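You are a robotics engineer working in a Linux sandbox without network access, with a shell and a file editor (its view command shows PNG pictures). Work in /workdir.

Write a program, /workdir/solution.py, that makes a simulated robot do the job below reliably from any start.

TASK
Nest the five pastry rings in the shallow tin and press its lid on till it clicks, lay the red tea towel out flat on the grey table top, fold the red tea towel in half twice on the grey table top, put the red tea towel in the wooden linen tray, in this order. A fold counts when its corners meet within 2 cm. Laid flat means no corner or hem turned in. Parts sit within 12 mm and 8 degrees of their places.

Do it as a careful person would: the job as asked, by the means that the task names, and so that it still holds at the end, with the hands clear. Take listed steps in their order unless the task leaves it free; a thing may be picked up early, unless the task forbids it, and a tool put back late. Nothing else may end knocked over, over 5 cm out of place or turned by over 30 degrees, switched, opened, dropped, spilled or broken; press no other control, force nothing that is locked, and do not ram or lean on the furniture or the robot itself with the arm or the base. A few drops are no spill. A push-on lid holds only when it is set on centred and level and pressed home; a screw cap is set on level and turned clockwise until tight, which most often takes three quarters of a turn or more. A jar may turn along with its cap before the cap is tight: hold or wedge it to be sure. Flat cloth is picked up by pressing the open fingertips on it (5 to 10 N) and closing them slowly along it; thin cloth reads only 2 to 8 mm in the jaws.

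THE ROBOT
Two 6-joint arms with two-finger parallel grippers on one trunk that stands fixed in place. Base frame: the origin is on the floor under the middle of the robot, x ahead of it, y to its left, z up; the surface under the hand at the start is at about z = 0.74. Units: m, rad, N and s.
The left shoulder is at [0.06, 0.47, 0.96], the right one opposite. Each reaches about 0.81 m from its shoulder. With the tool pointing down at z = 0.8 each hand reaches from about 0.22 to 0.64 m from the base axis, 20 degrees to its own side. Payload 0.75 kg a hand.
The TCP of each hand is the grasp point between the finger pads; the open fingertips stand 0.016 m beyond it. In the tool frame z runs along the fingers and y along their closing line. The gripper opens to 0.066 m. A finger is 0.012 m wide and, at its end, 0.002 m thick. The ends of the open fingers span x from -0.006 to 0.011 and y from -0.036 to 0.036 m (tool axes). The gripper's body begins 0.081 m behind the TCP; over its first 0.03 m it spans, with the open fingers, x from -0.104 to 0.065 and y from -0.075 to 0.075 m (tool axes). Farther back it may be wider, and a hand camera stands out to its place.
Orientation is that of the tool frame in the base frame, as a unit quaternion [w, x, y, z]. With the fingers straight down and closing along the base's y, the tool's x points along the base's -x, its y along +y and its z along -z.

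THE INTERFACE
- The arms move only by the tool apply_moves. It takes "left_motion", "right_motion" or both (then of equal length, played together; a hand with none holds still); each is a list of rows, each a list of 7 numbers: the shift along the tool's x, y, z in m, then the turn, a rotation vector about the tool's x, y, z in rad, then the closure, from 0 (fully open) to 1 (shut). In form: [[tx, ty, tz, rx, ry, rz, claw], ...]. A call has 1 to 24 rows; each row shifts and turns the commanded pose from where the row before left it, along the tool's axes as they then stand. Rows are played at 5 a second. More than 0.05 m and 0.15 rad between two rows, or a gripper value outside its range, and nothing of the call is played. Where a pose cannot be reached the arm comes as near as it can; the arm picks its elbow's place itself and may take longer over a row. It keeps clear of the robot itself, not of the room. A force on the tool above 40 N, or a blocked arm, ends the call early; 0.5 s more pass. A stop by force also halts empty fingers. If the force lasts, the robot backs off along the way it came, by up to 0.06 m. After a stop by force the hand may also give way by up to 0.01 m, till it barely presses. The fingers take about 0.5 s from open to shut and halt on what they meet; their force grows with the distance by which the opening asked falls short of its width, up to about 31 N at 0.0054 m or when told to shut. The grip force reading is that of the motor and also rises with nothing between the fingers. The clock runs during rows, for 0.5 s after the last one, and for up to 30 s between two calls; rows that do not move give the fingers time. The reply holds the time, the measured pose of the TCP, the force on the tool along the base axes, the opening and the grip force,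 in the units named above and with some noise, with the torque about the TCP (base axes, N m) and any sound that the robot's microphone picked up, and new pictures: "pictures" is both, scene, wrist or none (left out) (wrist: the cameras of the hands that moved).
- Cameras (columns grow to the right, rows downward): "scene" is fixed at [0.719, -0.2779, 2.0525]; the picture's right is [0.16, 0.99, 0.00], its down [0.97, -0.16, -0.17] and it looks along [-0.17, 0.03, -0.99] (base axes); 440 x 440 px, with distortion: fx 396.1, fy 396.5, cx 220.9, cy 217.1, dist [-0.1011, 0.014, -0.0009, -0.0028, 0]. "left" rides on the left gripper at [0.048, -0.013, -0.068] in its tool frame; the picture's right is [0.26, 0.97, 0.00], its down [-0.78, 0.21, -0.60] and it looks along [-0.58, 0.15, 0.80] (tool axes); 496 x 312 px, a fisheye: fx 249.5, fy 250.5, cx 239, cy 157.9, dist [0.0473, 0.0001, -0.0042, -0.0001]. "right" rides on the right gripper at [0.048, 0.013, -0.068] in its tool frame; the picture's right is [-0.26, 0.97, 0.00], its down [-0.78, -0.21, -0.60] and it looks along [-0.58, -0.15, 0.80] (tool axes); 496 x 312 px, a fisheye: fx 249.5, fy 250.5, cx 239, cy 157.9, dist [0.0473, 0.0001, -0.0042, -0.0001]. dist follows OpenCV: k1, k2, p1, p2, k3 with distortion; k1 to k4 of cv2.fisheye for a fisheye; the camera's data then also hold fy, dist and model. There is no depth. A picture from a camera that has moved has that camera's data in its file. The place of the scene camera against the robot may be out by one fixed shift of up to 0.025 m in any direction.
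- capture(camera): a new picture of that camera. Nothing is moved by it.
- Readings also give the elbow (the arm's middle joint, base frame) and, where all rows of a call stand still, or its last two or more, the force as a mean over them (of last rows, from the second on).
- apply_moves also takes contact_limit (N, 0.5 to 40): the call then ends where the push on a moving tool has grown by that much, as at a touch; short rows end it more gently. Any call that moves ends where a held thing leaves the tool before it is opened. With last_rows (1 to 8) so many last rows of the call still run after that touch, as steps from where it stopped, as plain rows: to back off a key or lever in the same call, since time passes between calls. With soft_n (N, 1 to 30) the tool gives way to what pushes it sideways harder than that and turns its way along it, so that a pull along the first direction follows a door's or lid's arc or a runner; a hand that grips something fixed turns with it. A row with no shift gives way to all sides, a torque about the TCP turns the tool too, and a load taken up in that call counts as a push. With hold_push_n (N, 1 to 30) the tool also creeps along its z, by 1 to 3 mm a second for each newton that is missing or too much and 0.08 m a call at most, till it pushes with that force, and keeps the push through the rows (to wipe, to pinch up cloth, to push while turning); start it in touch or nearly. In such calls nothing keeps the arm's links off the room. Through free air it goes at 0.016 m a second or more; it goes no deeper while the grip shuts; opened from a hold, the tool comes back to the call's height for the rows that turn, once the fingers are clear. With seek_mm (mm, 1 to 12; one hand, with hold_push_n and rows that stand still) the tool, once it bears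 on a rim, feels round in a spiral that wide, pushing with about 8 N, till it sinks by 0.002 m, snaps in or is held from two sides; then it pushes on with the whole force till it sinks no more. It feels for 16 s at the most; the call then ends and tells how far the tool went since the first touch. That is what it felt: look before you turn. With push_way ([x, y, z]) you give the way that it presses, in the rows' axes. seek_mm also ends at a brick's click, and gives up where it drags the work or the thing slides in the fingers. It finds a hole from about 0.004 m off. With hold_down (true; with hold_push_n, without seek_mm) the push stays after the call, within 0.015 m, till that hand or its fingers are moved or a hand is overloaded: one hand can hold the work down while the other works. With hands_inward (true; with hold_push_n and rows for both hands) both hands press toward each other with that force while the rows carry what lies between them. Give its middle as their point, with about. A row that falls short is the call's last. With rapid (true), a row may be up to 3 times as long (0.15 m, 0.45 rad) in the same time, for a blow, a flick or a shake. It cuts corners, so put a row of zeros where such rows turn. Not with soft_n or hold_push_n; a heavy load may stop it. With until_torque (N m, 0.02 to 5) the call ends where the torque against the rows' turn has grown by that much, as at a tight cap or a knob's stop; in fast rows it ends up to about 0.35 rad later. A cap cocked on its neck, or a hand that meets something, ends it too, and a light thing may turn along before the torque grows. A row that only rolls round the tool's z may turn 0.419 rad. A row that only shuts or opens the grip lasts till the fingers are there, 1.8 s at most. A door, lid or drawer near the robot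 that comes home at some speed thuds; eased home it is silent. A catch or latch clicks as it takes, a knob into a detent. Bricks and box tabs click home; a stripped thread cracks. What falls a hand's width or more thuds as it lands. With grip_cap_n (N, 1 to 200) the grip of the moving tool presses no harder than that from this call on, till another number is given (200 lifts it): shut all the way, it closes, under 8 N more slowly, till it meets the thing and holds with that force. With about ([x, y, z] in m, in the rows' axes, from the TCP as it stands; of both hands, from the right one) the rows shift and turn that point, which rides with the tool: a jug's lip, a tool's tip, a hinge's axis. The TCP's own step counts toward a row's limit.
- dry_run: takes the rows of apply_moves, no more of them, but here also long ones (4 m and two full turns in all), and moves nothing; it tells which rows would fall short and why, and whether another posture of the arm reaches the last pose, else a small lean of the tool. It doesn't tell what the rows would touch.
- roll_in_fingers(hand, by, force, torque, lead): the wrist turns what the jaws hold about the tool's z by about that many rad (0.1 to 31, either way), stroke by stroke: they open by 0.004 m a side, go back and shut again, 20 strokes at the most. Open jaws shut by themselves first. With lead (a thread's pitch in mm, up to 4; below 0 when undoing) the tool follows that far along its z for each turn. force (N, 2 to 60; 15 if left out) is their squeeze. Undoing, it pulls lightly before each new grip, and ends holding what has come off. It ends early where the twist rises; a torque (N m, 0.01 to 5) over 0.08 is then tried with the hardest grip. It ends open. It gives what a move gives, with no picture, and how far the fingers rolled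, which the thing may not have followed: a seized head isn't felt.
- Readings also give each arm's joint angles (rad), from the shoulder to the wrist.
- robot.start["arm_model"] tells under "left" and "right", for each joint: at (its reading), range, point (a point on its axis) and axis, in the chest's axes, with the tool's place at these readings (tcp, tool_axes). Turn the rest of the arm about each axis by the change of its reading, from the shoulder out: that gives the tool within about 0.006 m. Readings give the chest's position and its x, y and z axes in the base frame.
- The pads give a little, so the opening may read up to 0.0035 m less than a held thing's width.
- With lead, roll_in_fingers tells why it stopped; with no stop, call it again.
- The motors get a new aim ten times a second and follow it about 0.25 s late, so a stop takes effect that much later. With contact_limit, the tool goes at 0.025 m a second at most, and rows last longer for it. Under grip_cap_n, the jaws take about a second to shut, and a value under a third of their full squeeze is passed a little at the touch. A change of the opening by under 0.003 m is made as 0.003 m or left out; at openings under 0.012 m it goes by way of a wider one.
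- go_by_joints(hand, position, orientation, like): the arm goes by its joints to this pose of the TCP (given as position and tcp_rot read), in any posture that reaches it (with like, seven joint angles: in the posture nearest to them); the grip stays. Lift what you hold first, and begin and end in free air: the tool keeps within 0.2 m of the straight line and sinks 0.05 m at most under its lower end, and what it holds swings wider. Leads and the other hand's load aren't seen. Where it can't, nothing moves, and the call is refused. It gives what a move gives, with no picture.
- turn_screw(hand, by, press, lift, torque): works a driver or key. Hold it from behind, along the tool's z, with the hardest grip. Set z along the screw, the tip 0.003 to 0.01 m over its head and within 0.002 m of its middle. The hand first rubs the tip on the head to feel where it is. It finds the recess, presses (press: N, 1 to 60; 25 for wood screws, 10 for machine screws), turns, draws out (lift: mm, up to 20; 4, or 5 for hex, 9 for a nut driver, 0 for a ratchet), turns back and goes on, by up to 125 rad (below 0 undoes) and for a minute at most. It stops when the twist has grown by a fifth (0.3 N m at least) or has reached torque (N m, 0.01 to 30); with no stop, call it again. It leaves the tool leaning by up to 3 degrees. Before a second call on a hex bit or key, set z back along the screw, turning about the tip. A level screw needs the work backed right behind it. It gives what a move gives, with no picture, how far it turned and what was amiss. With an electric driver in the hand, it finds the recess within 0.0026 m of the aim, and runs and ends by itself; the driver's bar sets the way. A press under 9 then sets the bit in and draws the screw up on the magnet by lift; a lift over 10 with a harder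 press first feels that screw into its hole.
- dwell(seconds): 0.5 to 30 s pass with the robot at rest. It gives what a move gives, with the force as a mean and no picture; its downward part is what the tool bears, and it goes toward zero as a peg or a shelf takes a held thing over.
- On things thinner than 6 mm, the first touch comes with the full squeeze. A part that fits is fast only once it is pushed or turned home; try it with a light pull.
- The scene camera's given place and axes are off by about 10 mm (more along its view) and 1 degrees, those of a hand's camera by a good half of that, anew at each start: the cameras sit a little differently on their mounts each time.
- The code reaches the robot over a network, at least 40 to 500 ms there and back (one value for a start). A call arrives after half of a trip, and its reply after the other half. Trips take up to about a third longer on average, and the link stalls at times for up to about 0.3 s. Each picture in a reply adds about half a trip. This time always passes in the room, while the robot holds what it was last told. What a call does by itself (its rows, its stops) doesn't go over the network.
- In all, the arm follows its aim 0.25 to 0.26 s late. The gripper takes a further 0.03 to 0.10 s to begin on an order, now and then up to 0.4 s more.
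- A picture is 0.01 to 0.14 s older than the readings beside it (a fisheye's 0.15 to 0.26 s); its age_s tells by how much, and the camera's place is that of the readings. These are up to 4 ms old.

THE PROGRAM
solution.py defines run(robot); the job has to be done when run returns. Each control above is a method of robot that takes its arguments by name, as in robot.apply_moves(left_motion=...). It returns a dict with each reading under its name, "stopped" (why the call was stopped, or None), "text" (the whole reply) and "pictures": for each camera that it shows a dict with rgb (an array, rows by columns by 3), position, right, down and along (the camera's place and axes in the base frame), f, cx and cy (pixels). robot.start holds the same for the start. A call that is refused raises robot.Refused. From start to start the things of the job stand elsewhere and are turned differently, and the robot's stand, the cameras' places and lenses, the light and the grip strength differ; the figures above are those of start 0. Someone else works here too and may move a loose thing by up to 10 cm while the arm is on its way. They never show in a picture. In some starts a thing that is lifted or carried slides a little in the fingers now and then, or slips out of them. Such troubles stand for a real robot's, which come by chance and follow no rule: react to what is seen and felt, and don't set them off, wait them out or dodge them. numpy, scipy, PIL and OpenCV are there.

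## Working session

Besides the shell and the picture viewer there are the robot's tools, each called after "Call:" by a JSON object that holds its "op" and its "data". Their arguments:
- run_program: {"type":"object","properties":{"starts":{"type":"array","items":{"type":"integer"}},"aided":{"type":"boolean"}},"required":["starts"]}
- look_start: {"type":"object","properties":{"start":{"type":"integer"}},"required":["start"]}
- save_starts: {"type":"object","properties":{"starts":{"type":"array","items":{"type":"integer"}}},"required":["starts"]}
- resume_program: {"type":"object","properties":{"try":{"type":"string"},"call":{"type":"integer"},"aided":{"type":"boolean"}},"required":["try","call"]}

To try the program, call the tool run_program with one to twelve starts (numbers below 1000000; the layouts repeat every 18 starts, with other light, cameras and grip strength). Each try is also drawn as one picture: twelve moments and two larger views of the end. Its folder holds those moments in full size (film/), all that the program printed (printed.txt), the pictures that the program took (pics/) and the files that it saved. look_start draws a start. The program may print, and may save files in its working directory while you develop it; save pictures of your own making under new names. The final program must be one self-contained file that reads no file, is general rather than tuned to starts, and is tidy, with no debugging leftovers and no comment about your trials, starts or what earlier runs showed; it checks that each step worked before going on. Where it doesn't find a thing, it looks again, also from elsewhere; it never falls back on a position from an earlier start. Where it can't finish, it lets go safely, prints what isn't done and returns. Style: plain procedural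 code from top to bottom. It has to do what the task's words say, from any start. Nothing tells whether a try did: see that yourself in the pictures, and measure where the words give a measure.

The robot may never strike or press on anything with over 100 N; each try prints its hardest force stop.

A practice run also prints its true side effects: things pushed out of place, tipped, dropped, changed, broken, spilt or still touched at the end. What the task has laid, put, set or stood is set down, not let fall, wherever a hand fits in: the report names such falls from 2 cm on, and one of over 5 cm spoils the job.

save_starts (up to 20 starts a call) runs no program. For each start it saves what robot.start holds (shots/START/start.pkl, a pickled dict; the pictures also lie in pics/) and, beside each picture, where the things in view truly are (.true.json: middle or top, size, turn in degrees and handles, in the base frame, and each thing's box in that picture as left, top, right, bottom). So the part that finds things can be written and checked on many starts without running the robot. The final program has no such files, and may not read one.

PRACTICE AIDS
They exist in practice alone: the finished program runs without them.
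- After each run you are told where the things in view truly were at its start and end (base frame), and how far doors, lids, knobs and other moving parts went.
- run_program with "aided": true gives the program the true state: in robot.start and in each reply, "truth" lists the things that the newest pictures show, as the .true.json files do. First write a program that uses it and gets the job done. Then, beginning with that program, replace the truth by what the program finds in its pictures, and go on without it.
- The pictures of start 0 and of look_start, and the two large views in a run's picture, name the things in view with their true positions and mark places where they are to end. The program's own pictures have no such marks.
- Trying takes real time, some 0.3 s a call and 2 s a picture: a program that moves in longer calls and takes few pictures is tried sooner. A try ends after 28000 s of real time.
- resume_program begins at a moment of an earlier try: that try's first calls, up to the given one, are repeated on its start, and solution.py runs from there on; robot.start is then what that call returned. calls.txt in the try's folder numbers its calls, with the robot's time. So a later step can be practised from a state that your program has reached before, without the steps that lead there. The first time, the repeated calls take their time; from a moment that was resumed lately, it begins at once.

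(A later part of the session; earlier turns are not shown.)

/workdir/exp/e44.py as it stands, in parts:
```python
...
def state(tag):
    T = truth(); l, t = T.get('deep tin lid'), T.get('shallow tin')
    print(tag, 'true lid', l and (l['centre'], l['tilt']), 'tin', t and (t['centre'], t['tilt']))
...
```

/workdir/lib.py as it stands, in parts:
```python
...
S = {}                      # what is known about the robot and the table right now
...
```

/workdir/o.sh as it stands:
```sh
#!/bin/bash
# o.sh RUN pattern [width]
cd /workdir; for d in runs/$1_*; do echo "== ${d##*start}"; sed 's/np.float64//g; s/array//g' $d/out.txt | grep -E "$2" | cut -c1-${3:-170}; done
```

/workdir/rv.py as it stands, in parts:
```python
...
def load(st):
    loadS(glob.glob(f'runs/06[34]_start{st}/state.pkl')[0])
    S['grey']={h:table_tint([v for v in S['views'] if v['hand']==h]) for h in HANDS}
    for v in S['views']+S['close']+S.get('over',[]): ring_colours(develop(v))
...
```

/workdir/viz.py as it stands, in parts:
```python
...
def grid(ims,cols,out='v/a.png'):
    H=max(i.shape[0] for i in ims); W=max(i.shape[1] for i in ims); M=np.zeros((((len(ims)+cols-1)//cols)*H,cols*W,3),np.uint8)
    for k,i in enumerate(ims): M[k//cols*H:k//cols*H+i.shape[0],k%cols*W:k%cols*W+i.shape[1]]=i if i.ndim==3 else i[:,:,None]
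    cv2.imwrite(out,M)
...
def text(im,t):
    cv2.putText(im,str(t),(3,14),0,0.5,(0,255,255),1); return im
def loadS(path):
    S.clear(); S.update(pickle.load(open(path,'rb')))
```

Call:
{"op": "run_program", "data": {"starts": [36,37,38,39,40,41,42,43,44,45,46,47], "aided": true}}

```text
start 36: the program ran to its end; ended at 172 s after 95 calls; force stops 0; side effects: linen tray was pushed out of place; picture: runs/075_start36/film.png
truly, at the start (base frame, m): shallow tin middle [0.339, 0.064, 0.759], turned 12.0 degrees; purple pastry ring middle [0.43, 0.159, 0.767], turned 83.0 degrees; blue pastry ring middle [0.223, 0.054, 0.767], turned -85.0 degrees; green pastry ring middle [0.226, 0.109, 0.767], turned 100.0 degrees; yellow pastry ring middle [0.298, 0.187, 0.767], turned 65.0 degrees; red pastry ring middle [0.439, 0.094, 0.767], turned 114.0 degrees; deep tin lid middle [0.594, 0.084, 0.772], turned 84.0 degrees; red tea towel middle [0.387, -0.171, 0.757], its own corners [[0.265, -0.097, 0.77], [0.3, -0.291, 0.741], [0.528, -0.259, 0.755], [0.511, -0.104, 0.741]], 25% lying open; grey table top top [0.548, -0.173, 0.74], turned -90.0 degrees; linen tray top [0.399, -0.49, 0.746], turned -100.0 degrees; pastry board middle [0.311, 0.111, 0.746], turned -85.0 degrees; wooden linen tray middle [0.399, -0.49, 0.757], turned -100.0 degrees; wooden coaster middle [0.548, 0.128, 0.744], turned -83.0 degrees
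truly, at the end (base frame, m): shallow tin middle [0.339, 0.064, 0.759], turned 12.0 degrees; purple pastry ring middle [0.43, 0.159, 0.767], turned 83.0 degrees; blue pastry ring middle [0.223, 0.054, 0.767], turned -85.0 degrees; green pastry ring middle [0.226, 0.109, 0.767], turned 100.0 degrees; yellow pastry ring middle [0.298, 0.187, 0.767], turned 65.0 degrees; red pastry ring middle [0.439, 0.094, 0.767], turned 114.0 degrees; deep tin lid middle [0.594, 0.084, 0.772], turned 84.0 degrees; red tea towel middle [0.341, -0.178, 0.752], its own corners [[0.259, -0.047, 0.741], [0.33, -0.301, 0.741], [0.328, -0.33, 0.741], [0.272, -0.069, 0.745]], 30% lying open; grey table top top [0.548, -0.173, 0.74], turned -90.0 degrees; linen tray top [0.394, -0.565, 0.746], turned -96.0 degrees; pastry board middle [0.311, 0.111, 0.746], turned -85.0 degrees; wooden linen tray middle [0.394, -0.565, 0.757], turned -96.0 degrees; wooden coaster middle [0.548, 0.128, 0.744], turned -83.0 degrees

start 37: the program ran to its end; ended at 241 s after 161 calls; force stops 0; side effects: none; picture: runs/075_start37/film.png
truly, at the start (base frame, m): shallow tin middle [0.378, 0.142, 0.759], turned -90.0 degrees; purple pastry ring middle [0.481, 0.174, 0.767], turned -34.0 degrees; blue pastry ring middle [0.491, 0.275, 0.767], turned 20.0 degrees; green pastry ring middle [0.259, 0.188, 0.767], turned 95.0 degrees; yellow pastry ring middle [0.355, 0.245, 0.767], turned -156.0 degrees; red pastry ring middle [0.512, 0.09, 0.762], turned 91.0 degrees; deep tin lid middle [0.641, 0.168, 0.773], turned 68.0 degrees; red tea towel middle [0.437, -0.121, 0.757], its own corners [[0.315, -0.047, 0.77], [0.35, -0.241, 0.741], [0.578, -0.209, 0.755], [0.561, -0.054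, 0.741]], 25% lying open; grey table top top [0.598, -0.123, 0.74], turned -90.0 degrees; linen tray top [0.438, -0.451, 0.746], turned -74.0 degrees; pastry board middle [0.378, 0.187, 0.746], turned -90.0 degrees; wooden linen tray middle [0.438, -0.451, 0.757], turned -74.0 degrees
truly, at the end (base frame, m): shallow tin middle [0.378, 0.142, 0.759], turned -90.0 degrees; purple pastry ring middle [0.481, 0.174, 0.767], turned -34.0 degrees; blue pastry ring middle [0.491, 0.275, 0.767], turned 20.0 degrees; green pastry ring middle [0.259, 0.188, 0.767], turned 95.0 degrees; yellow pastry ring middle [0.355, 0.245, 0.767], turned -156.0 degrees; red pastry ring middle [0.512, 0.093, 0.762], turned 82.0 degrees; deep tin lid middle [0.641, 0.168, 0.773], turned 68.0 degrees; red tea towel middle [0.313, -0.062, 0.751], its own corners [[0.243, 0.088, 0.745], [0.303, -0.221, 0.759], [0.206, -0.198, 0.741], [0.291, 0.009, 0.747]], 29% lying open; grey table top top [0.598, -0.123, 0.74], turned -90.0 degrees; linen tray top [0.445, -0.49, 0.746], turned -76.0 degrees; pastry board middle [0.378, 0.187, 0.746], turned -90.0 degrees; wooden coaster middle [0.585, 0.177, 0.744], turned -87.0 degrees; wooden linen tray middle [0.445, -0.49, 0.757], turned -76.0 degrees

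start 38: the program ran to its end; ended at 260 s after 160 calls; force stops 0; side effects: linen tray was pushed out of place; picture: runs/075_start38/film.png
truly, at the start (base frame, m): shallow tin middle [0.259, 0.143, 0.759], turned 101.0 degrees; purple pastry ring middle [0.431, 0.162, 0.767], turned -24.0 degrees; blue pastry ring middle [0.413, 0.212, 0.767], turned 146.0 degrees; green pastry ring middle [0.266, 0.226, 0.767], turned 68.0 degrees; yellow pastry ring middle [0.345, 0.186, 0.767], turned -91.0 degrees; red pastry ring middle [0.366, 0.052, 0.767], turned 147.0 degrees; deep tin lid middle [0.546, 0.066, 0.773], turned -76.0 degrees; red tea towel middle [0.387, -0.171, 0.757], its own corners [[0.265, -0.097, 0.77], [0.3, -0.291, 0.741], [0.528, -0.259, 0.755], [0.511, -0.104, 0.741]], 25% lying open; grey table top top [0.548, -0.173, 0.74], turned -90.0 degrees; linen tray top [0.385, -0.451, 0.746], turned -92.0 degrees; pastry board middle [0.339, 0.131, 0.746], turned -91.0 degrees; wooden coaster middle [0.554, 0.122, 0.744], turned -100.0 degrees; wooden linen tray middle [0.385, -0.451, 0.757], turned -92.0 degrees; blue washing tub middle [0.568, 0.342, 0.772], turned -90.0 degrees
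truly, at the end (base frame, m): shallow tin middle [0.259, 0.143, 0.759], turned 101.0 degrees; purple pastry ring middle [0.431, 0.162, 0.767], turned -24.0 degrees; blue pastry ring middle [0.413, 0.212, 0.767], turned 146.0 degrees; green pastry ring middle [0.266, 0.226, 0.767], turned 68.0 degrees; yellow pastry ring middle [0.345, 0.186, 0.767], turned -91.0 degrees; red pastry ring middle [0.374, 0.079, 0.767], turned 148.0 degrees; deep tin lid middle [0.546, 0.066, 0.773], turned -76.0 degrees; red tea towel middle [0.328, -0.161, 0.751], its own corners [[0.308, -0.002, 0.741], [0.303, -0.332, 0.741], [0.311, -0.293, 0.741], [0.29, -0.024, 0.745]], 32% lying open; grey table top top [0.548, -0.173, 0.74], turned -90.0 degrees; linen tray top [0.383, -0.512, 0.746], turned -90.0 degrees; pastry board middle [0.339, 0.131, 0.746], turned -91.0 degrees; wooden linen tray middle [0.383, -0.512, 0.757], turned -90.0 degrees; wooden coaster middle [0.554, 0.122, 0.744], turned -100.0 degrees; blue washing tub middle [0.568, 0.342, 0.772], turned -90.0 degrees

start 39: the program ran to its end; ended at 251 s after 129 calls; force stops 0; side effects: linen tray was pushed out of place; picture: runs/075_start39/film.png
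truly, at the start (base frame, m): shallow tin middle [0.328, 0.092, 0.759], turned -90.0 degrees; purple pastry ring middle [0.382, 0.162, 0.767], turned -27.0 degrees; blue pastry ring middle [0.212, 0.119, 0.767], turned -48.0 degrees; green pastry ring middle [0.258, 0.227, 0.767], turned -80.0 degrees; yellow pastry ring middle [0.219, 0.047, 0.767], turned -6.0 degrees; red pastry ring middle [0.341, 0.226, 0.767], turned 83.0 degrees; deep tin lid middle [0.55, 0.166, 0.773], turned -95.0 degrees; red tea towel middle [0.387, -0.171, 0.757], its own corners [[0.265, -0.097, 0.77], [0.3, -0.291, 0.741], [0.526, -0.248, 0.761], [0.511, -0.104, 0.741]], 24% lying open; grey table top top [0.548, -0.173, 0.74], turned -90.0 degrees; linen tray top [0.4, -0.418, 0.746], turned -78.0 degrees; pastry board middle [0.328, 0.137, 0.746], turned -90.0 degrees; wooden linen tray middle [0.4, -0.418, 0.757], turned -78.0 degrees; wooden coaster middle [0.588, 0.133, 0.744], turned -73.0 degrees; blue washing tub middle [0.568, 0.342, 0.772], turned -90.0 degrees
truly, at the end (base frame, m): shallow tin middle [0.328, 0.092, 0.759], turned -90.0 degrees; purple pastry ring middle [0.382, 0.162, 0.767], turned -27.0 degrees; blue pastry ring middle [0.212, 0.119, 0.767], turned -48.0 degrees; green pastry ring middle [0.258, 0.227, 0.767], turned -80.0 degrees; yellow pastry ring middle [0.219, 0.047, 0.767], turned -6.0 degrees; red pastry ring middle [0.341, 0.226, 0.767], turned 83.0 degrees; deep tin lid middle [0.55, 0.166, 0.773], turned -95.0 degrees; red tea towel middle [0.37, -0.14, 0.747], its own corners [[0.365, -0.026, 0.743], [0.279, -0.25, 0.746], [0.268, -0.305, 0.741], [0.316, 0.012, 0.741]], 39% lying open; grey table top top [0.548, -0.173, 0.74], turned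 -90.0 degrees; linen tray top [0.414, -0.532, 0.746], turned -82.0 degrees; pastry board middle [0.328, 0.137, 0.746], turned -90.0 degrees; wooden coaster middle [0.588, 0.133, 0.744], turned -73.0 degrees; wooden linen tray middle [0.414, -0.532, 0.757], turned -82.0 degrees; blue washing tub middle [0.568, 0.342, 0.772], turned -90.0 degrees

start 40: the program ran to its end; ended at 260 s after 155 calls; force stops 1, the hardest at 40 N; side effects: gingham is still touched; picture: runs/075_start40/film.png
truly, at the start (base frame, m): shallow tin middle [0.366, 0.131, 0.759], turned -87.0 degrees; purple pastry ring middle [0.309, 0.199, 0.767], turned -61.0 degrees; blue pastry ring middle [0.534, 0.192, 0.756], turned -86.0 degrees; green pastry ring middle [0.241, 0.251, 0.767], turned 44.0 degrees; yellow pastry ring middle [0.401, 0.253, 0.767], turned -49.0 degrees; red pastry ring middle [0.449, 0.093, 0.767], turned -174.0 degrees; deep tin lid middle [0.62, 0.172, 0.775], turned 9.0 degrees; red tea towel middle [0.437, -0.121, 0.757], its own corners [[0.315, -0.047, 0.77], [0.35, -0.241, 0.741], [0.578, -0.209, 0.755], [0.561, -0.054, 0.741]], 25% lying open; grey table top top [0.598, -0.123, 0.74], turned -90.0 degrees; linen tray top [0.462, -0.46, 0.746], turned -82.0 degrees
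truly, at the end (base frame, m): shallow tin middle [0.366, 0.131, 0.759], turned -87.0 degrees; purple pastry ring middle [0.309, 0.199, 0.767], turned -61.0 degrees; blue pastry ring middle [0.534, 0.192, 0.756], turned -86.0 degrees; green pastry ring middle [0.241, 0.251, 0.767], turned 44.0 degrees; yellow pastry ring middle [0.401, 0.253, 0.767], turned -49.0 degrees; red pastry ring middle [0.437, 0.101, 0.767], turned 173.0 degrees; deep tin lid middle [0.62, 0.172, 0.775], turned 9.0 degrees; red tea towel middle [0.296, -0.127, 0.751], its own corners [[0.222, 0.004, 0.741], [0.222, -0.249, 0.747], [0.259, -0.221, 0.741], [0.246, -0.022, 0.741]], 29% lying open; grey table top top [0.598, -0.123, 0.74], turned -90.0 degrees; linen tray top [0.466, -0.489, 0.746], turned -83.0 degrees; pastry board middle [0.364, 0.176, 0.746], turned -87.0 degrees; wooden linen tray middle [0.466, -0.489, 0.757], turned -83.0 degrees; wooden coaster middle [0.612, 0.156, 0.744], turned -58.0 degrees

start 41: the program ran to its end; ended at 251 s after 157 calls; force stops 0; side effects: linen tray was pushed out of place; picture: runs/075_start41/film.png
truly, at the start (base frame, m): shallow tin middle [0.338, 0.166, 0.759], turned -108.0 degrees; purple pastry ring middle [0.456, 0.371, 0.752], turned 179.0 degrees; blue pastry ring middle [0.243, 0.141, 0.761], turned 46.0 degrees; green pastry ring middle [0.257, 0.271, 0.767], turned -37.0 degrees; yellow pastry ring middle [0.371, 0.332, 0.767], turned -79.0 degrees; red pastry ring middle [0.486, 0.227, 0.767], turned -75.0 degrees; deep tin lid middle [0.625, 0.229, 0.771], turned 159.0 degrees; red tea towel middle [0.437, -0.071, 0.757], its own corners [[0.315, 0.003, 0.77], [0.35, -0.191, 0.741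], [0.578, -0.159, 0.755], [0.561, -0.004, 0.741]], 25% lying open; grey table top top [0.598, -0.073, 0.74], turned -90.0 degrees; linen tray top [0.438, -0.357, 0.746], turned -74.0 degrees; pastry board middle [0.376, 0.244, 0.746], turned -92.0 degrees; wooden coaster middle [0.585, 0.176, 0.744], turned -92.0 degrees; wooden linen tray middle [0.438, -0.357, 0.757], turned -74.0 degrees; blue washing tub middle [0.618, 0.442, 0.772], turned -90.0 degrees
truly, at the end (base frame, m): shallow tin middle [0.338, 0.166, 0.759], turned -108.0 degrees; purple pastry ring middle [0.456, 0.371, 0.752], turned 179.0 degrees; blue pastry ring middle [0.243, 0.141, 0.761], turned 46.0 degrees; green pastry ring middle [0.257, 0.271, 0.767], turned -37.0 degrees; yellow pastry ring middle [0.371, 0.332, 0.767], turned -79.0 degrees; red pastry ring middle [0.486, 0.227, 0.767], turned -75.0 degrees; deep tin lid middle [0.625, 0.229, 0.771], turned 159.0 degrees; red tea towel middle [0.351, -0.058, 0.748], its own corners [[0.321, 0.099, 0.745], [0.306, -0.212, 0.743], [0.279, -0.211, 0.741], [0.311, 0.127, 0.743]], 33% lying open; grey table top top [0.598, -0.073, 0.74], turned -90.0 degrees; linen tray top [0.454, -0.469, 0.746], turned -77.0 degrees; pastry board middle [0.376, 0.244, 0.746], turned -92.0 degrees; wooden coaster middle [0.585, 0.176, 0.744], turned -92.0 degrees; wooden linen tray middle [0.454, -0.469, 0.757], turned -77.0 degrees

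start 42: the program ran to its end; ended at 261 s after 152 calls; force stops 0; side effects: gingham is still touched; picture: runs/075_start42/film.png
truly, at the start (base frame, m): shallow tin middle [0.354, 0.111, 0.759], turned -103.0 degrees; purple pastry ring middle [0.514, 0.174, 0.752], turned -89.0 degrees; blue pastry ring middle [0.43, 0.274, 0.767], turned -86.0 degrees; green pastry ring middle [0.248, 0.197, 0.767], turned 59.0 degrees; yellow pastry ring middle [0.365, 0.294, 0.762], turned -95.0 degrees; red pastry ring middle [0.472, 0.095, 0.767], turned -122.0 degrees; deep tin lid middle [0.616, 0.169, 0.775], turned 26.0 degrees; red tea towel middle [0.437, -0.121, 0.757], its own corners [[0.315, -0.047, 0.77], [0.35, -0.241, 0.741], [0.578, -0.209, 0.755], [0.561, -0.054, 0.741]], 25% lying open; grey table top top [0.598, -0.123, 0.74], turned -90.0 degrees; linen tray top [0.451, -0.472, 0.746], turned -106.0 degrees; wooden linen tray middle [0.451, -0.472, 0.757], turned -106.0 degrees
truly, at the end (base frame, m): shallow tin middle [0.354, 0.111, 0.759], turned -103.0 degrees; purple pastry ring middle [0.514, 0.174, 0.752], turned -89.0 degrees; blue pastry ring middle [0.43, 0.274, 0.767], turned -86.0 degrees; green pastry ring middle [0.248, 0.197, 0.767], turned 59.0 degrees; yellow pastry ring middle [0.365, 0.294, 0.762], turned -95.0 degrees; red pastry ring middle [0.472, 0.095, 0.767], turned -122.0 degrees; deep tin lid middle [0.616, 0.169, 0.775], turned 26.0 degrees; red tea towel middle [0.319, -0.107, 0.747], its own corners [[0.241, 0.038, 0.741], [0.27, -0.239, 0.743], [0.209, -0.235, 0.741], [0.287, -0.004, 0.741]], 36% lying open; grey table top top [0.598, -0.123, 0.74], turned -90.0 degrees; linen tray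 top [0.447, -0.511, 0.746], turned -103.0 degrees; pastry board middle [0.361, 0.183, 0.746], turned -88.0 degrees; wooden coaster middle [0.593, 0.146, 0.744], turned -71.0 degrees; wooden linen tray middle [0.447, -0.511, 0.757], turned -103.0 degrees

start 43: the program ran to its end; ended at 175 s after 99 calls; force stops 0; side effects: none; picture: runs/075_start43/film.png
truly, at the start (base frame, m): shallow tin middle [0.401, 0.094, 0.759], turned -3.0 degrees; purple pastry ring middle [0.465, 0.269, 0.767], turned 14.0 degrees; blue pastry ring middle [0.29, 0.167, 0.767], turned -96.0 degrees; green pastry ring middle [0.25, 0.262, 0.767], turned -18.0 degrees; yellow pastry ring middle [0.323, 0.269, 0.767], turned -131.0 degrees; red pastry ring middle [0.487, 0.156, 0.767], turned 73.0 degrees; deep tin lid middle [0.595, 0.187, 0.775], turned 37.0 degrees; red tea towel middle [0.437, -0.121, 0.757], its own corners [[0.315, -0.047, 0.77], [0.35, -0.241, 0.741], [0.578, -0.209, 0.755], [0.561, -0.054, 0.741]], 25% lying open; grey table top top [0.598, -0.123, 0.74], turned -90.0 degrees; linen tray top [0.422, -0.475, 0.746], turned -81.0 degrees; pastry board middle [0.378, 0.187, 0.746], turned -90.0 degrees; wooden linen tray middle [0.422, -0.475, 0.757], turned -81.0 degrees; wooden coaster middle [0.614, 0.172, 0.744], turned -68.0 degrees
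truly, at the end (base frame, m): shallow tin middle [0.401, 0.094, 0.759], turned -3.0 degrees; purple pastry ring middle [0.465, 0.269, 0.767], turned 14.0 degrees; blue pastry ring middle [0.29, 0.167, 0.767], turned -96.0 degrees; green pastry ring middle [0.25, 0.262, 0.767], turned -18.0 degrees; yellow pastry ring middle [0.323, 0.269, 0.767], turned -131.0 degrees; red pastry ring middle [0.487, 0.156, 0.767], turned 73.0 degrees; deep tin lid middle [0.595, 0.187, 0.775], turned 37.0 degrees; red tea towel middle [0.341, -0.159, 0.749], its own corners [[0.245, -0.075, 0.741], [0.277, -0.312, 0.747], [0.273, -0.32, 0.741], [0.251, -0.006, 0.743]], 37% lying open; grey table top top [0.598, -0.123, 0.74], turned -90.0 degrees; linen tray top [0.429, -0.524, 0.746], turned -83.0 degrees; wooden linen tray middle [0.429, -0.524, 0.757], turned -83.0 degrees; pastry board middle [0.378, 0.187, 0.746], turned -90.0 degrees; wooden coaster middle [0.614, 0.172, 0.744], turned -68.0 degrees

start 44: the program ran to its end; ended at 261 s after 144 calls; force stops 0; side effects: linen tray was pushed out of place; gingham is still touched; picture: runs/075_start44/film.png
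truly, at the start (base frame, m): shallow tin middle [0.366, 0.179, 0.759], turned -88.0 degrees; purple pastry ring middle [0.493, 0.307, 0.767], turned 92.0 degrees; blue pastry ring middle [0.278, 0.152, 0.767], turned 23.0 degrees; green pastry ring middle [0.437, 0.336, 0.762], turned 56.0 degrees; yellow pastry ring middle [0.27, 0.272, 0.767], turned -86.0 degrees; red pastry ring middle [0.499, 0.171, 0.767], turned -44.0 degrees; deep tin lid middle [0.632, 0.175, 0.773], turned -2.0 degrees; red tea towel middle [0.437, -0.071, 0.757], its own corners [[0.315, 0.003, 0.77], [0.35, -0.191, 0.741], [0.578, -0.159, 0.755], [0.561, -0.004, 0.741]], 25% lying open; grey table top top [0.598, -0.073, 0.74], turned -90.0 degrees; linen tray top [0.421, -0.427, 0.746], turned -108.0 degrees; pastry board middle [0.364, 0.224, 0.746], turned -88.0 degrees; wooden coaster middle [0.572, 0.179, 0.744], turned -100.0 degrees
truly, at the end (base frame, m): shallow tin middle [0.366, 0.179, 0.759], turned -88.0 degrees; purple pastry ring middle [0.493, 0.307, 0.767], turned 92.0 degrees; blue pastry ring middle [0.278, 0.152, 0.767], turned 23.0 degrees; green pastry ring middle [0.437, 0.336, 0.762], turned 56.0 degrees; yellow pastry ring middle [0.27, 0.272, 0.767], turned -86.0 degrees; red pastry ring middle [0.499, 0.171, 0.767], turned -44.0 degrees; deep tin lid middle [0.632, 0.175, 0.773], turned -2.0 degrees; red tea towel middle [0.336, -0.043, 0.748], its own corners [[0.324, 0.117, 0.741], [0.349, -0.212, 0.742], [0.347, -0.203, 0.741], [0.277, 0.095, 0.745]], 28% lying open; grey table top top [0.598, -0.073, 0.74], turned -90.0 degrees; pastry board middle [0.364, 0.224, 0.746], turned -88.0 degrees; wooden coaster middle [0.572, 0.179, 0.744], turned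 -100.0 degrees; wooden linen tray middle [0.411, -0.479, 0.757], turned -105.0 degrees

start 45: the program ran to its end; ended at 261 s after 160 calls; force stops 1, the hardest at 40 N; side effects: gingham is still touched; picture: runs/075_start45/film.png
truly, at the start (base frame, m): shallow tin middle [0.371, 0.085, 0.757], turned -116.0 degrees; purple pastry ring middle [0.408, 0.191, 0.767], turned 13.0 degrees; blue pastry ring middle [0.28, 0.094, 0.767], turned -166.0 degrees; green pastry ring middle [0.308, 0.259, 0.767], turned -14.0 degrees; yellow pastry ring middle [0.332, 0.179, 0.767], turned -163.0 degrees; red pastry ring middle [0.502, 0.132, 0.767], turned 20.0 degrees; deep tin lid middle [0.632, 0.151, 0.772], turned -173.0 degrees; red tea towel middle [0.437, -0.121, 0.757], its own corners [[0.315, -0.047, 0.77], [0.35, -0.241, 0.741], [0.578, -0.209, 0.755], [0.561, -0.054, 0.741]], 25% lying open; grey table top top [0.598, -0.123, 0.74], turned -90.0 degrees; linen tray top [0.411, -0.522, 0.746], turned -81.0 degrees; wooden linen tray middle [0.411, -0.522, 0.757], turned -81.0 degrees; pastry board middle [0.378, 0.187, 0.746], turned -90.0 degrees
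truly, at the end (base frame, m): shallow tin middle [0.371, 0.085, 0.757], turned -116.0 degrees; purple pastry ring middle [0.408, 0.191, 0.767], turned 13.0 degrees; blue pastry ring middle [0.28, 0.094, 0.767], turned -166.0 degrees; green pastry ring middle [0.308, 0.259, 0.767], turned -14.0 degrees; yellow pastry ring middle [0.332, 0.179, 0.767], turned -163.0 degrees; red pastry ring middle [0.502, 0.132, 0.767], turned 21.0 degrees; deep tin lid middle [0.632, 0.151, 0.772], turned -173.0 degrees; red tea towel middle [0.327, -0.151, 0.75], its own corners [[0.257, -0.089, 0.741], [0.252, -0.243, 0.741], [0.283, -0.221, 0.741], [0.261, -0.02, 0.742]], 32% lying open; grey table top top [0.598, -0.123, 0.74], turned -90.0 degrees; linen tray top [0.411, -0.522, 0.746], turned -81.0 degrees; pastry board middle [0.378, 0.187, 0.746], turned -90.0 degrees; wooden linen tray middle [0.411, -0.522, 0.757], turned -81.0 degrees

start 46: the program ran to its end; ended at 261 s after 161 calls; force stops 0; side effects: linen tray was pushed out of place; picture: runs/075_start46/film.png
truly, at the start (base frame, m): shallow tin middle [0.297, 0.083, 0.757], turned -64.0 degrees; purple pastry ring middle [0.306, 0.219, 0.767], turned -155.0 degrees; blue pastry ring middle [0.301, 0.168, 0.767], turned -133.0 degrees; green pastry ring middle [0.281, 0.278, 0.767], turned -109.0 degrees; yellow pastry ring middle [0.389, 0.269, 0.767], turned 112.0 degrees; red pastry ring middle [0.476, 0.136, 0.767], turned -92.0 degrees; deep tin lid middle [0.636, 0.139, 0.773], turned -176.0 degrees; red tea towel middle [0.437, -0.121, 0.757], its own corners [[0.315, -0.048, 0.77], [0.35, -0.241, 0.741], [0.578, -0.209, 0.755], [0.561, -0.054, 0.741]], 25% lying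 open; grey table top top [0.598, -0.123, 0.74], turned -90.0 degrees; linen tray top [0.455, -0.428, 0.746], turned -114.0 degrees; pastry board middle [0.382, 0.183, 0.746], turned -92.0 degrees; wooden linen tray middle [0.455, -0.428, 0.757], turned -114.0 degrees
truly, at the end (base frame, m): shallow tin middle [0.295, 0.093, 0.759], turned -69.0 degrees; purple pastry ring middle [0.306, 0.219, 0.767], turned -155.0 degrees; blue pastry ring middle [0.301, 0.168, 0.767], turned -133.0 degrees; green pastry ring middle [0.281, 0.278, 0.767], turned -109.0 degrees; yellow pastry ring middle [0.389, 0.269, 0.767], turned 112.0 degrees; red pastry ring middle [0.476, 0.136, 0.767], turned -92.0 degrees; deep tin lid middle [0.636, 0.139, 0.773], turned -176.0 degrees; red tea towel middle [0.306, -0.083, 0.752], its own corners [[0.239, 0.046, 0.741], [0.249, -0.238, 0.742], [0.286, -0.226, 0.741], [0.262, 0.03, 0.741]], 31% lying open; grey table top top [0.598, -0.123, 0.74], turned -90.0 degrees; linen tray top [0.434, -0.549, 0.746], turned -105.0 degrees; pastry board middle [0.382, 0.183, 0.746], turned -92.0 degrees; wooden coaster middle [0.61, 0.193, 0.744], turned -71.0 degrees; wooden linen tray middle [0.434, -0.549, 0.757], turned -105.0 degrees

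start 47: the program ran to its end; ended at 239 s after 157 calls; force stops 0; side effects: none; picture: runs/075_start47/film.png
truly, at the start (base frame, m): shallow tin middle [0.332, 0.1, 0.759], turned 13.0 degrees; purple pastry ring middle [0.261, 0.174, 0.767], turned -63.0 degrees; blue pastry ring middle [0.249, 0.092, 0.767], turned -169.0 degrees; green pastry ring middle [0.375, 0.183, 0.767], turned -49.0 degrees; yellow pastry ring middle [0.377, 0.275, 0.762], turned -71.0 degrees; red pastry ring middle [0.484, 0.217, 0.767], turned 163.0 degrees; deep tin lid middle [0.629, 0.218, 0.771], turned -122.0 degrees; red tea towel middle [0.437, -0.121, 0.757], its own corners [[0.315, -0.047, 0.77], [0.35, -0.241, 0.741], [0.578, -0.209, 0.755], [0.561, -0.054, 0.741]], 25% lying open; grey table top top [0.598, -0.123, 0.74], turned -90.0 degrees; linen tray top [0.441, -0.479, 0.746], turned -88.0 degrees; pastry board middle [0.363, 0.165, 0.746], turned -92.0 degrees; wooden linen tray middle [0.441, -0.479, 0.757], turned -88.0 degrees; wooden coaster middle [0.583, 0.167, 0.744], turned -92.0 degrees
truly, at the end (base frame, m): shallow tin middle [0.332, 0.103, 0.759], turned 12.0 degrees; purple pastry ring middle [0.261, 0.174, 0.767], turned -63.0 degrees; blue pastry ring middle [0.249, 0.092, 0.767], turned -169.0 degrees; green pastry ring middle [0.375, 0.183, 0.767], turned -49.0 degrees; yellow pastry ring middle [0.377, 0.275, 0.762], turned -71.0 degrees; red pastry ring middle [0.484, 0.217, 0.767], turned 163.0 degrees; deep tin lid middle [0.629, 0.218, 0.771], turned -122.0 degrees; red tea towel middle [0.308, -0.11, 0.75], its own corners [[0.212, 0.057, 0.748], [0.208, -0.207, 0.745], [0.339, -0.225, 0.743], [0.243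, 0.066, 0.743]], 35% lying open; grey table top top [0.598, -0.123, 0.74], turned -90.0 degrees; linen tray top [0.441, -0.479, 0.746], turned -88.0 degrees; pastry board middle [0.363, 0.165, 0.746], turned -92.0 degrees; wooden linen tray middle [0.441, -0.479, 0.757], turned -88.0 degrees; wooden coaster middle [0.583, 0.167, 0.744], turned -92.0 degrees
```

```bash
cd /workdir; cat runs/075_*/out.txt | grep TRIAL | sed 's/^[^ ]* TRIAL //' | sort -k4,4 -k3,3 -k2,2n | cut -c1-120; ./o.sh 075 '\] fold1|Error|Trouble' 120
```

```text
left 8 0.046 diag F 10.4 first (0.003, 7.8) gap 0.0015 top 0 bottom 0 shift -16 was 42.0
left 8 0.046 diag F 13.0 first (0.0045, 7.3) gap 0.0023 top 1 bottom 0 shift -74 was 7.0
left 8 0.046 diag F 9.1 first (0.0036, 5.4) gap 0.0018 top 0 bottom 0 shift -18 was -6.0
right 8 0.046 diag F 11.9 first (0.0041, 10.4) gap 0.0021 top 1 bottom 0 shift -94 was -41.0
right 8 0.046 diag F 12.1 first (0.0043, 6.6) gap 0.0029 top 1 bottom 0 shift -99 was -53.0
right 8 0.046 diag F 8.9 first (0.0032, 7.9) gap 0.0025 top 0 bottom 0 shift 20 was 44.0
left 13 0.046 diag F 15.5 first (0.0042, 8.0) gap 0.0018 top 0 bottom 0 shift -19 was 0.0
left 13 0.046 diag F 15.5 first (0.0043, 5.6) gap 0.002 top 0 bottom 0 shift 11 was 43.0
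left 13 0.046 diag F 17.4 first (0.0042, 7.7) gap 0.0024 top 1 bottom 1 shift -12 was 0.0
right 13 0.046 diag F 17.7 first (0.0051, 7.4) gap 0.0033 top 1 bottom 0 shift -64 was -36.0
right 13 0.046 diag F 17.9 first (0.0042, 7.0) gap 0.003 top 1 bottom 0 shift -79 was -30.0
right 13 0.046 diag F 20.0 first (0.0097, 28.2) gap 0.0039 top 1 bottom 1 shift 31 was 61.0
left 18 0.046 diag F 17.8 first (0.0048, 7.9) gap 0.0022 top 0 bottom 0 shift 14 was 76.0
left 18 0.046 diag F 18.6 first (0.0045, 8.6) gap 0.0018 top 0 bottom 0 shift -23 was 30.0
right 18 0.046 diag F 17.0 first (0.004, 33.1) gap 0.004 top 1 bottom 0 shift -80 was -37.0
right 18 0.046 diag F 18.3 first (0.0068, 13.8) gap 0.0029 top 1 bottom 0 shift -88 was -18.0
left 8 0.064 diag F 11.1 first (0.004, 33.4) gap 0.0037 top 1 bottom 1 shift -4 was -1.0
left 8 0.064 diag F 12.3 first (0.0063, 16.2) gap 0.0039 top 1 bottom 1 shift 15 was 42.0
left 8 0.064 diag F 8.3 first (0.0041, 10.3) gap 0.0031 top 0 bottom 0 shift -7 was 47.0
right 8 0.064 diag F 10.2 first (0.0045, 9.4) gap 0.0036 top 1 bottom 0 shift -69 was -12.0
right 8 0.064 diag F 12.7 first (0.008, 5.5) gap 0.0032 top 1 bottom 1 shift -15 was -14.0
right 8 0.064 diag F 9.5 first (0.0031, 16.0) gap 0.0024 top 1 bottom 0 shift -58 was 16.0
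left 13 0.064 diag F 13.0 first (0.0037, 32.9) gap 0.0035 top 1 bottom 1 shift -9 was 6.0
left 13 0.064 diag F 14.8 first (0.0035, 33.6) gap 0.0035 top 1 bottom 1 shift -1 was -21.0
right 13 0.064 diag F 14.1 first (0.0043, 32.9) gap 0.0039 top 1 bottom 1 shift -23 was -16.0
right 13 0.064 diag F 15.5 first (0.0037, 7.1) gap 0.0021 top 0 bottom 0 shift 4 was 6.0
left 18 0.064 diag F 16.9 first (0.003, 31.8) gap 0.003 top 1 bottom 1 shift -32 was -32.0
left 18 0.064 diag F 18.8 first (0.004, 33.0) gap 0.004 top 1 bottom 1 shift -3 was 11.0
right 18 0.064 diag F 20.4 first (0.0029, 32.1) gap 0.0027 top 1 bottom 1 shift -31 was -30.0
right 18 0.064 diag F 20.4 first (0.0061, 11.5) gap 0.0023 top 1 bottom 0 shift -80 was -25.0
left 8 0.046 x F 10.6 first (0.0032, 3.9) gap 0.0019 top 1 bottom 0 shift -53 was -16.0
left 8 0.046 x F 11.6 first (0.0044, 11.3) gap 0.0022 top 1 bottom 1 shift 1 was 17.0
left 8 0.046 x F 13.7 first (0.0035, 8.1) gap 0.0025 top 0 bottom 0 shift -32 was -41.0
right 8 0.046 x F 10.3 first (0.005, 6.1) gap 0.0022 top 0 bottom 0 shift -34 was -51.0
right 8 0.046 x F 10.9 first (0.0045, 5.8) gap 0.0034 top 1 bottom 0 shift -80 was -54.0
right 8 0.046 x F 12.1 first (0.0043, 8.0) gap 0.0026 top 1 bottom 0 shift -56 was -35.0
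left 13 0.046 x F 12.4 first (0.004, 6.9) gap 0.0022 top 0 bottom 0 shift -36 was -42.0
left 13 0.046 x F 15.5 first (0.0041, 5.1) gap 0.0024 top 1 bottom 0 shift -39 was 24.0
left 13 0.046 x F 17.5 first (0.0035, 10.7) gap 0.0025 top 1 bottom 0 shift -34 was 42.0
right 13 0.046 x F 14.7 first (0.0022, 33.1) gap 0.0021 top 1 bottom 0 shift -71 was -30.0
right 13 0.046 x F 15.6 first (0.0068, 7.3) gap 0.0025 top 1 bottom 0 shift -76 was -31.0
right 13 0.046 x F 18.6 first (0.004, 7.4) gap 0.002 top 0 bottom 0 shift 97 was 125.0
left 18 0.046 x F 16.7 first (0.0027, 6.5) gap 0.0018 top 1 bottom 0 shift -47 was -13.0
left 18 0.046 x F 18.3 first (0.002, 32.6) gap 0.002 top 0 bottom 0 shift 16 was 37.0
right 18 0.046 x F 16.2 first (0.0062, 7.9) gap 0.0023 top 1 bottom 0 shift -54 was -13.0
right 18 0.046 x F 21.3 first (0.0045, 10.7) gap 0.0033 top 1 bottom 0 shift -74 was -36.0
left 8 0.064 x F 11.7 first (0.0052, 6.6) gap 0.0035 top 0 bottom 1 shift 36 was -2.0
left 8 0.064 x F 6.5 first (0.0065, 10.2) gap 0.0034 top 1 bottom 1 shift 6 was 9.0
left 8 0.064 x F 9.8 first (0.0027, 32.6) gap 0.0027 top 1 bottom 1 shift 8 was 11.0
right 8 0.064 x F 10.9 first (0.0035, 6.5) gap 0.0029 top 1 bottom 0 shift -50 was -47.0
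right 8 0.064 x F 7.4 first (0.0065, 14.1) gap 0.0063 top 1 bottom 0 shift -35 was -45.0
right 8 0.064 x F 7.9 first (0.004, 10.6) gap 0.0035 top 0 bottom 0 shift -13 was -35.0
left 13 0.064 x F 11.9 first (0.0072, 14.0) gap 0.0033 top 1 bottom 1 shift 20 was 27.0
left 13 0.064 x F 15.3 first (0.0112, 29.1) gap 0.0051 top 1 bottom 1 shift 45 was 41.0
left 13 0.064 x F 16.5 first (0.0043, 32.5) gap 0.0043 top 1 bottom 1 shift 24 was -4.0
right 13 0.064 x F 10.9 first (0.0039, 7.5) gap 0.0027 top 1 bottom 0 shift -86 was -60.0
right 13 0.064 x F 12.7 first (0.0035, 33.3) gap 0.0032 top 1 bottom 1 shift -26 was 10.0
right 13 0.064 x F 9.7 first (0.0037, 9.8) gap 0.002 top 1 bottom 0 shift -66 was -18.0
left 18 0.064 x F 18.6 first (0.0023, 33.0) gap 0.0023 top 1 bottom 0 shift -53 was 7.0
left 18 0.064 x F 18.9 first (0.0037, 33.2) gap 0.0037 top 1 bottom 1 shift 21 was -11.0
left 18 0.064 x F 19.0 first (0.0077, 27.1) gap 0.0061 top 0 bottom 1 shift 14 was 28.0
right 18 0.064 x F 15.4 first (0.0058, 24.4) gap 0.0037 top 1 bottom 0 shift -24 was -15.0
right 18 0.064 x F 19.5 first (0.0035, 33.2) gap 0.0035 top 1 bottom 0 shift -5 was -42.0
right 18 0.064 x F 22.3 first (0.0044, 32.7) gap 0.0043 top 1 bottom 1 shift -7 was -10.0
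left 8 0.046 y F 12.2 first (0.0027, 33.0) gap 0.0027 top 1 bottom 1 shift -9 was -0.0
left 8 0.046 y F 13.1 first (0.0023, 5.5) gap 0.002 top 0 bottom 0 shift 23 was 37.0
right 8 0.046 y F 12.4 first (0.0027, 33.0) gap 0.0023 top 1 bottom 0 shift 1 was -18.0
right 8 0.046 y F 14.5 first (0.0036, 5.5) gap 0.0069 top 0 bottom 0 shift -27 was -31.0
left 13 0.046 y F 13.0 first (0.004, 11.9) gap 0.0068 top 0 bottom 0 shift -34 was -35.0
left 13 0.046 y F 14.2 first (0.0063, 12.8) gap 0.0035 top 0 bottom 0 shift -33 was -40.0
left 13 0.046 y F 15.5 first (0.0041, 11.8) gap 0.0032 top 1 bottom 1 shift 40 was 0.0
left 13 0.046 y F 15.7 first (0.0046, 10.0) gap 0.0029 top 1 bottom 1 shift -14 was 1.0
right 13 0.046 y F 12.8 first (0.0077, 28.8) gap 0.0048 top 1 bottom 1 shift -43 was -14.0
right 13 0.046 y F 13.4 first (0.0047, 6.3) gap 0.002 top 0 bottom 0 shift -23 was -12.0
right 13 0.046 y F 15.1 first (0.0029, 9.0) gap 0.0024 top 1 bottom 0 shift -49 was 14.0
right 13 0.046 y F 17.0 first (0.0023, 33.3) gap 0.0022 top 1 bottom 0 shift -67 was -15.0
left 18 0.046 y F 17.7 first (0.0057, 25.0) gap 0.0036 top 1 bottom 0 shift -4 was 39.0
left 18 0.046 y F 18.6 first (0.0072, 12.5) gap 0.0086 top 0 bottom 0 shift -20 was 10.0
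left 18 0.046 y F 19.0 first (0.0075, 18.3) gap 0.0043 top 1 bottom 1 shift 31 was 4.0
left 18 0.046 y F 23.8 first (0.0054, 20.4) gap 0.0031 top 0 bottom 1 shift 53 was 27.0
right 18 0.046 y F 17.5 first (0.0025, 10.3) gap 0.002 top 0 bottom 0 shift 34 was -34.0
right 18 0.046 y F 17.8 first (0.0071, 12.9) gap 0.0068 top 1 bottom 0 shift -78 was 11.0
right 18 0.046 y F 18.1 first (0.0072, 12.7) gap 0.0018 top 1 bottom 1 shift -33 was 10.0
right 18 0.046 y F 21.3 first (0.0072, 8.2) gap 0.0025 top 1 bottom 0 shift -65 was -21.0
left 8 0.064 y F 8.8 first (0.0035, 33.0) gap 0.0035 top 1 bottom 1 shift 3 was 17.0
right 8 0.064 y F 12.3 first (0.0037, 7.2) gap 0.0029 top 1 bottom 1 shift -12 was 22.0
left 13 0.064 y F 14.1 first (0.0044, 33.1) gap 0.0044 top 1 bottom 1 shift -6 was -4.0
left 13 0.064 y F 15.4 first (0.0083, 16.6) gap 0.0075 top 1 bottom 1 shift 20 was 3.0
right 13 0.064 y F 13.0 first (0.0065, 9.0) gap 0.0047 top 1 bottom 0 shift -80 was -6.0
right 13 0.064 y F 13.7 first (0.0044, 8.1) gap 0.0019 top 1 bottom 0 shift -63 was -18.0
left 18 0.064 y F 1.1 first (0.0, 25.9) gap 0.0 top 0 bottom 0 shift -17 was -52.0
left 18 0.064 y F 17.7 first (0.0069, 13.2) gap 0.0042 top 1 bottom 1 shift 14 was 4.0
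left 18 0.064 y F 17.9 first (0.0031, 33.2) gap 0.0031 top 1 bottom 1 shift 1 was -18.0
right 18 0.064 y F -0.7 first (0.0036, 10.8) gap 0.003 top 1 bottom 1 shift -4 was -26.0
right 18 0.064 y F 17.0 first (0.0037, 33.0) gap 0.0037 top 1 bottom 1 shift -19 was -9.0
right 18 0.064 y F 18.4 first (0.0123, 31.6) gap 0.0045 top 1 bottom 1 shift -24 was -0.0
== 36
[97.5] fold1 A-D [20, -25, 2] B-C [23, 19, 5] C [293, -355, 741] D [298, -2, 742] top 0.772 open 0.47 spread 353
    raise Trouble('a place is out of reach')
<run_path>.Trouble: a place is out of reach
== 37
[94.6] fold1 A-D [-5, -5, 0] B-C [23, 19, 1] C [283, -257, 741] D [303, 91, 741] top 0.787 open 0.47 spread 349
== 38
[98.9] fold1 A-D [16, -7, 10] B-C [54, 14, 2] C [270, -319, 741] D [292, 31, 742] top 0.785 open 0.48 spread 351
== 39
[114.4] fold1 A-D [28, 10, 2] B-C [11, 21, 2] C [281, -316, 741] D [315, 17, 741] top 0.778 open 0.48 spread 349
    raise Trouble('a place is out of reach')
<run_path>.Trouble: a place is out of reach
== 40
[102.7] fold1 A-D [24, -5, 6] B-C [6, 16, 2] C [279, -290, 741] D [288, 61, 743] top 0.764 open 0.49 spread 351
    if S['reading']['clock'] > S.get('limit', 1e9): raise RuntimeError('time limit')
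RuntimeError: time limit
== 41
[99.4] fold1 A-D [-11, 3, 2] B-C [45, 23, 1] C [290, -243, 741] D [303, 108, 741] top 0.773 open 0.48 spread 354
== 42
[103.4] fold1 A-D [-26, -18, 10] B-C [6, 9, 4] C [291, -322, 741] D [297, 19, 741] top 0.772 open 0.5 spread 341
    if S['reading']['clock'] > S.get('limit', 1e9): raise RuntimeError('time limit')
RuntimeError: time limit
== 43
[104.5] fold1 A-D [8, -35, 1] B-C [3, 15, 2] C [277, -327, 741] D [285, 24, 742] top 0.766 open 0.5 spread 351
    raise Trouble('a place is out of reach')
<run_path>.Trouble: a place is out of reach
== 44
[111.1] fold1 A-D [-10, 0, 1] B-C [46, 12, 2] C [273, -237, 741] D [303, 113, 741] top 0.764 open 0.48 spread 351
    if S['reading']['clock'] > S.get('limit', 1e9): raise RuntimeError('time limit')
RuntimeError: time limit
== 45
[97.2] fold1 A-D [13, -5, 2] B-C [36, 19, 3] C [283, -305, 741] D [308, 46, 741] top 0.771 open 0.48 spread 352
    if S['reading']['clock'] > S.get('limit', 1e9): raise RuntimeError('time limit')
RuntimeError: time limit
== 46
[100.6] fold1 A-D [10, -4, 2] B-C [2, 18, 2] C [289, -318, 741] D [290, 31, 741] top 0.775 open 0.47 spread 349
== 47
[89.6] fold1 A-D [1, -1, 2] B-C [-2, 22, 1] C [281, -299, 741] D [297, 52, 741] top 0.766 open 0.48 spread 351
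```

```bash
cd /workdir
./o.sh 075 'over|\] fold1|near|hang' 120 | head -70; cat > t80.py <<'E'
from viz import *
ims=[]
for n in (38,41,44,45,40,47):
    log=pickle.load(open('runs/075_start%d/log.pkl'%n,'rb'))
    loadS('runs/075_start%d/state.pkl'%n)
    t=[p[1] for p in S['pairs'] if p[0]=='over'][0]
    P=[l for l in log if l['r'].get('pictures') and l['r'].get('clock',t)>=t-0.01 and 'right' in l['r']['pictures']]
    k=[i for i,l in enumerate(log) if l['r'].get('clock')==t][0]
    P=[l for l in log[k:] if 'right' in l['r'].get('pictures',{})][:2]
    for l in P: ims.append(text(l['r']['pictures']['right']['rgb'][:,:,::-1].copy(),'%d'%n))
    P=[l for l in log[k:] if 'scene' in l['r'].get('pictures',{})][1]
    ims.append(P['r']['pictures']['scene']['rgb'][100:412,:,::-1].copy())
grid(ims,3)
E
python3 t80.py
```

```text
== 36
[82.6] hang A-D [-5, -56, 444] B-C [-44, 1, 459] C [296, -351, 759] D [255, -7, 780] top 1.241 open 0.12 spread 556
[88.8] near A-D [41, -62, 97] B-C [46, 3, 92] C [293, -355, 741] D [299, -2, 742] top 0.856 open 0.47 spread 364
[92.1] over A-D [24, -32, 17] B-C [31, 32, 19] C [294, -355, 741] D [299, -2, 742] top 0.781 open 0.47 spread 353
[97.5] fold1 A-D [20, -25, 2] B-C [23, 19, 5] C [293, -355, 741] D [298, -2, 742] top 0.772 open 0.47 spread 353
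== 37
[81.4] hang A-D [-28, -43, 436] B-C [-28, -12, 461] C [282, -256, 754] D [283, 85, 777] top 1.241 open 0.1 spread 563
[87.5] near A-D [36, -43, 86] B-C [60, -9, 89] C [283, -257, 741] D [304, 91, 743] top 0.857 open 0.48 spread 370
[90.8] over A-D [30, -13, 15] B-C [28, 23, 13] C [283, -257, 741] D [304, 91, 742] top 0.787 open 0.46 spread 349
[94.6] fold1 A-D [-5, -5, 0] B-C [23, 19, 1] C [283, -257, 741] D [303, 91, 741] top 0.787 open 0.47 spread 349
== 38
[84.8] hang A-D [-3, -55, 449] B-C [-39, -11, 460] C [286, -314, 756] D [249, 27, 776] top 1.242 open 0.11 spread 563
[91.2] near A-D [50, -59, 99] B-C [67, -6, 89] C [270, -319, 741] D [293, 31, 741] top 0.866 open 0.49 spread 370
[94.6] over A-D [31, -30, 19] B-C [56, 27, 14] C [270, -319, 741] D [293, 31, 741] top 0.79 open 0.48 spread 351
[98.9] fold1 A-D [16, -7, 10] B-C [54, 14, 2] C [270, -319, 741] D [292, 31, 742] top 0.785 open 0.48 spread 351
== 39
[97.9] hang A-D [-33, -37, 442] B-C [-38, 2, 459] C [284, -318, 758] D [278, 26, 775] top 1.24 open 0.1 spread 560
[104.9] near A-D [23, -36, 85] B-C [58, -2, 89] C [281, -316, 741] D [319, 24, 741] top 0.854 open 0.48 spread 354
[109.0] over A-D [25, -1, 12] B-C [26, 26, 16] C [281, -316, 741] D [319, 24, 741] top 0.78 open 0.48 spread 345
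[114.4] fold1 A-D [28, 10, 2] B-C [11, 21, 2] C [281, -316, 741] D [315, 17, 741] top 0.778 open 0.48 spread 349
== 40
[88.8] hang A-D [-10, -54, 447] B-C [-36, -6, 465] C [281, -280, 753] D [248, 63, 775] top 1.242 open 0.1 spread 564
[95.1] near A-D [51, -48, 97] B-C [61, 7, 92] C [279, -290, 741] D [289, 61, 741] top 0.858 open 0.49 spread 360
[98.5] over A-D [25, -25, 19] B-C [29, 28, 19] C [279, -290, 741] D [289, 61, 741] top 0.784 open 0.49 spread 351
[102.7] fold1 A-D [24, -5, 6] B-C [6, 16, 2] C [279, -290, 741] D [288, 61, 743] top 0.764 open 0.49 spread 351
== 41
[85.0] hang A-D [-16, -52, 449] B-C [-49, -4, 465] C [299, -245, 755] D [263, 97, 775] top 1.243 open 0.11 spread 564
[91.3] near A-D [37, -60, 97] B-C [49, -6, 92] C [290, -243, 741] D [303, 108, 742] top 0.858 open 0.48 spread 370
[94.7] over A-D [27, -28, 21] B-C [38, 29, 15] C [290, -243, 741] D [303, 108, 742] top 0.783 open 0.48 spread 351
[99.4] fold1 A-D [-11, 3, 2] B-C [45, 23, 1] C [290, -243, 741] D [303, 108, 741] top 0.773 open 0.48 spread 354
== 42
[83.5] hang A-D [-13, -22, 459] B-C [-32, 36, 450] C [288, -315, 763] D [240, 22, 750] top 1.238 open 0.09 spread 552
[89.9] near A-D [24, -12, 80] B-C [52, 44, 85] C [291, -322, 741] D [296, 19, 741] top 0.858 open 0.49 spread 341
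[93.2] over A-D [-19, -20, 15] B-C [28, 31, 12] C [291, -322, 741] D [296, 19, 741] top 0.781 open 0.49 spread 341
[103.4] fold1 A-D [-26, -18, 10] B-C [6, 9, 4] C [291, -322, 741] D [297, 19, 741] top 0.772 open 0.5 spread 341
== 43
[89.5] hang A-D [-19, -34, 459] B-C [-53, 12, 462] C [303, -318, 755] D [253, 18, 754] top 1.245 open 0.1 spread 565
[96.2] near A-D [38, -35, 80] B-C [62, 20, 89] C [277, -327, 741] D [287, 22, 742] top 0.861 open 0.5 spread 349
[99.5] over A-D [10, -36, 3] B-C [29, 21, 15] C [277, -327, 741] D [286, 23, 742] top 0.787 open 0.5 spread 350
[104.5] fold1 A-D [8, -35, 1] B-C [3, 15, 2] C [277, -327, 741] D [285, 24, 742] top 0.766 open 0.5 spread 351
== 44
[94.1] hang A-D [-16, -62, 446] B-C [-40, -16, 464] C [289, -235, 752] D [261, 107, 779] top 1.245 open 0.11 spread 565
[101.1] near A-D [34, -67, 96] B-C [65, -12, 90] C [273, -237, 741] D [304, 113, 742] top 0.859 open 0.49 spread 374
[105.2] over A-D [28, -29, 20] B-C [56, 28, 14] C [273, -237, 741] D [303, 113, 742] top 0.787 open 0.48 spread 351
[111.1] fold1 A-D [-10, 0, 1] B-C [46, 12, 2] C [273, -237, 741] D [303, 113, 741] top 0.764 open 0.48 spread 351
== 45
[82.8] hang A-D [-5, -62, 448] B-C [-42, -16, 462] C [291, -300, 755] D [256, 43, 781] top 1.244 open 0.12 spread 565
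[89.2] near A-D [35, -66, 100] B-C [62, -11, 90] C [283, -305, 741] D [308, 46, 742] top 0.863 open 0.48 spread 375
[92.7] over A-D [27, -30, 22] B-C [48, 28, 15] C [283, -305, 741] D [308, 46, 742] top 0.789 open 0.47 spread 352
[97.2] fold1 A-D [13, -5, 2] B-C [36, 19, 3] C [283, -305, 741] D [308, 46, 741] top 0.771 open 0.48 spread 352
== 46
[87.5] hang A-D [5, -49, 454] B-C [-36, 6, 458] C [292, -311, 759] D [248, 32, 771] top 1.245 open 0.1 spread 559
[93.5] near A-D [54, -49, 96] B-C [56, 12, 90] C [289, -318, 741] D [290, 31, 742] top 0.864 open 0.47 spread 353
[96.8] over A-D [27, -32, 22] B-C [26, 27, 18] C [289, -318, 741] D [290, 31, 742] top 0.79 open 0.47 spread 349
[100.6] fold1 A-D [10, -4, 2] B-C [2, 18, 2] C [289, -318, 741] D [290, 31, 741] top 0.775 open 0.47 spread 349
== 47
[75.7] hang A-D [-9, -46, 450] B-C [-36, 9, 456] C [282, -301, 760] D [250, 43, 772] top 1.247 open 0.1 spread 556
[81.9] near A-D [32, -53, 97] B-C [58, 8, 91] C [280, -299, 741] D [298, 52, 741] top 0.863 open 0.47 spread 357
[85.3] over A-D [21, -33, 23] B-C [29, 27, 16] C [280, -299, 741] D [298, 52, 741] top 0.789 open 0.47 spread 351
[89.6] fold1 A-D [1, -1, 2] B-C [-2, 22, 1] C [281, -299, 741] D [297, 52, 741] top 0.766 open 0.48 spread 351
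```

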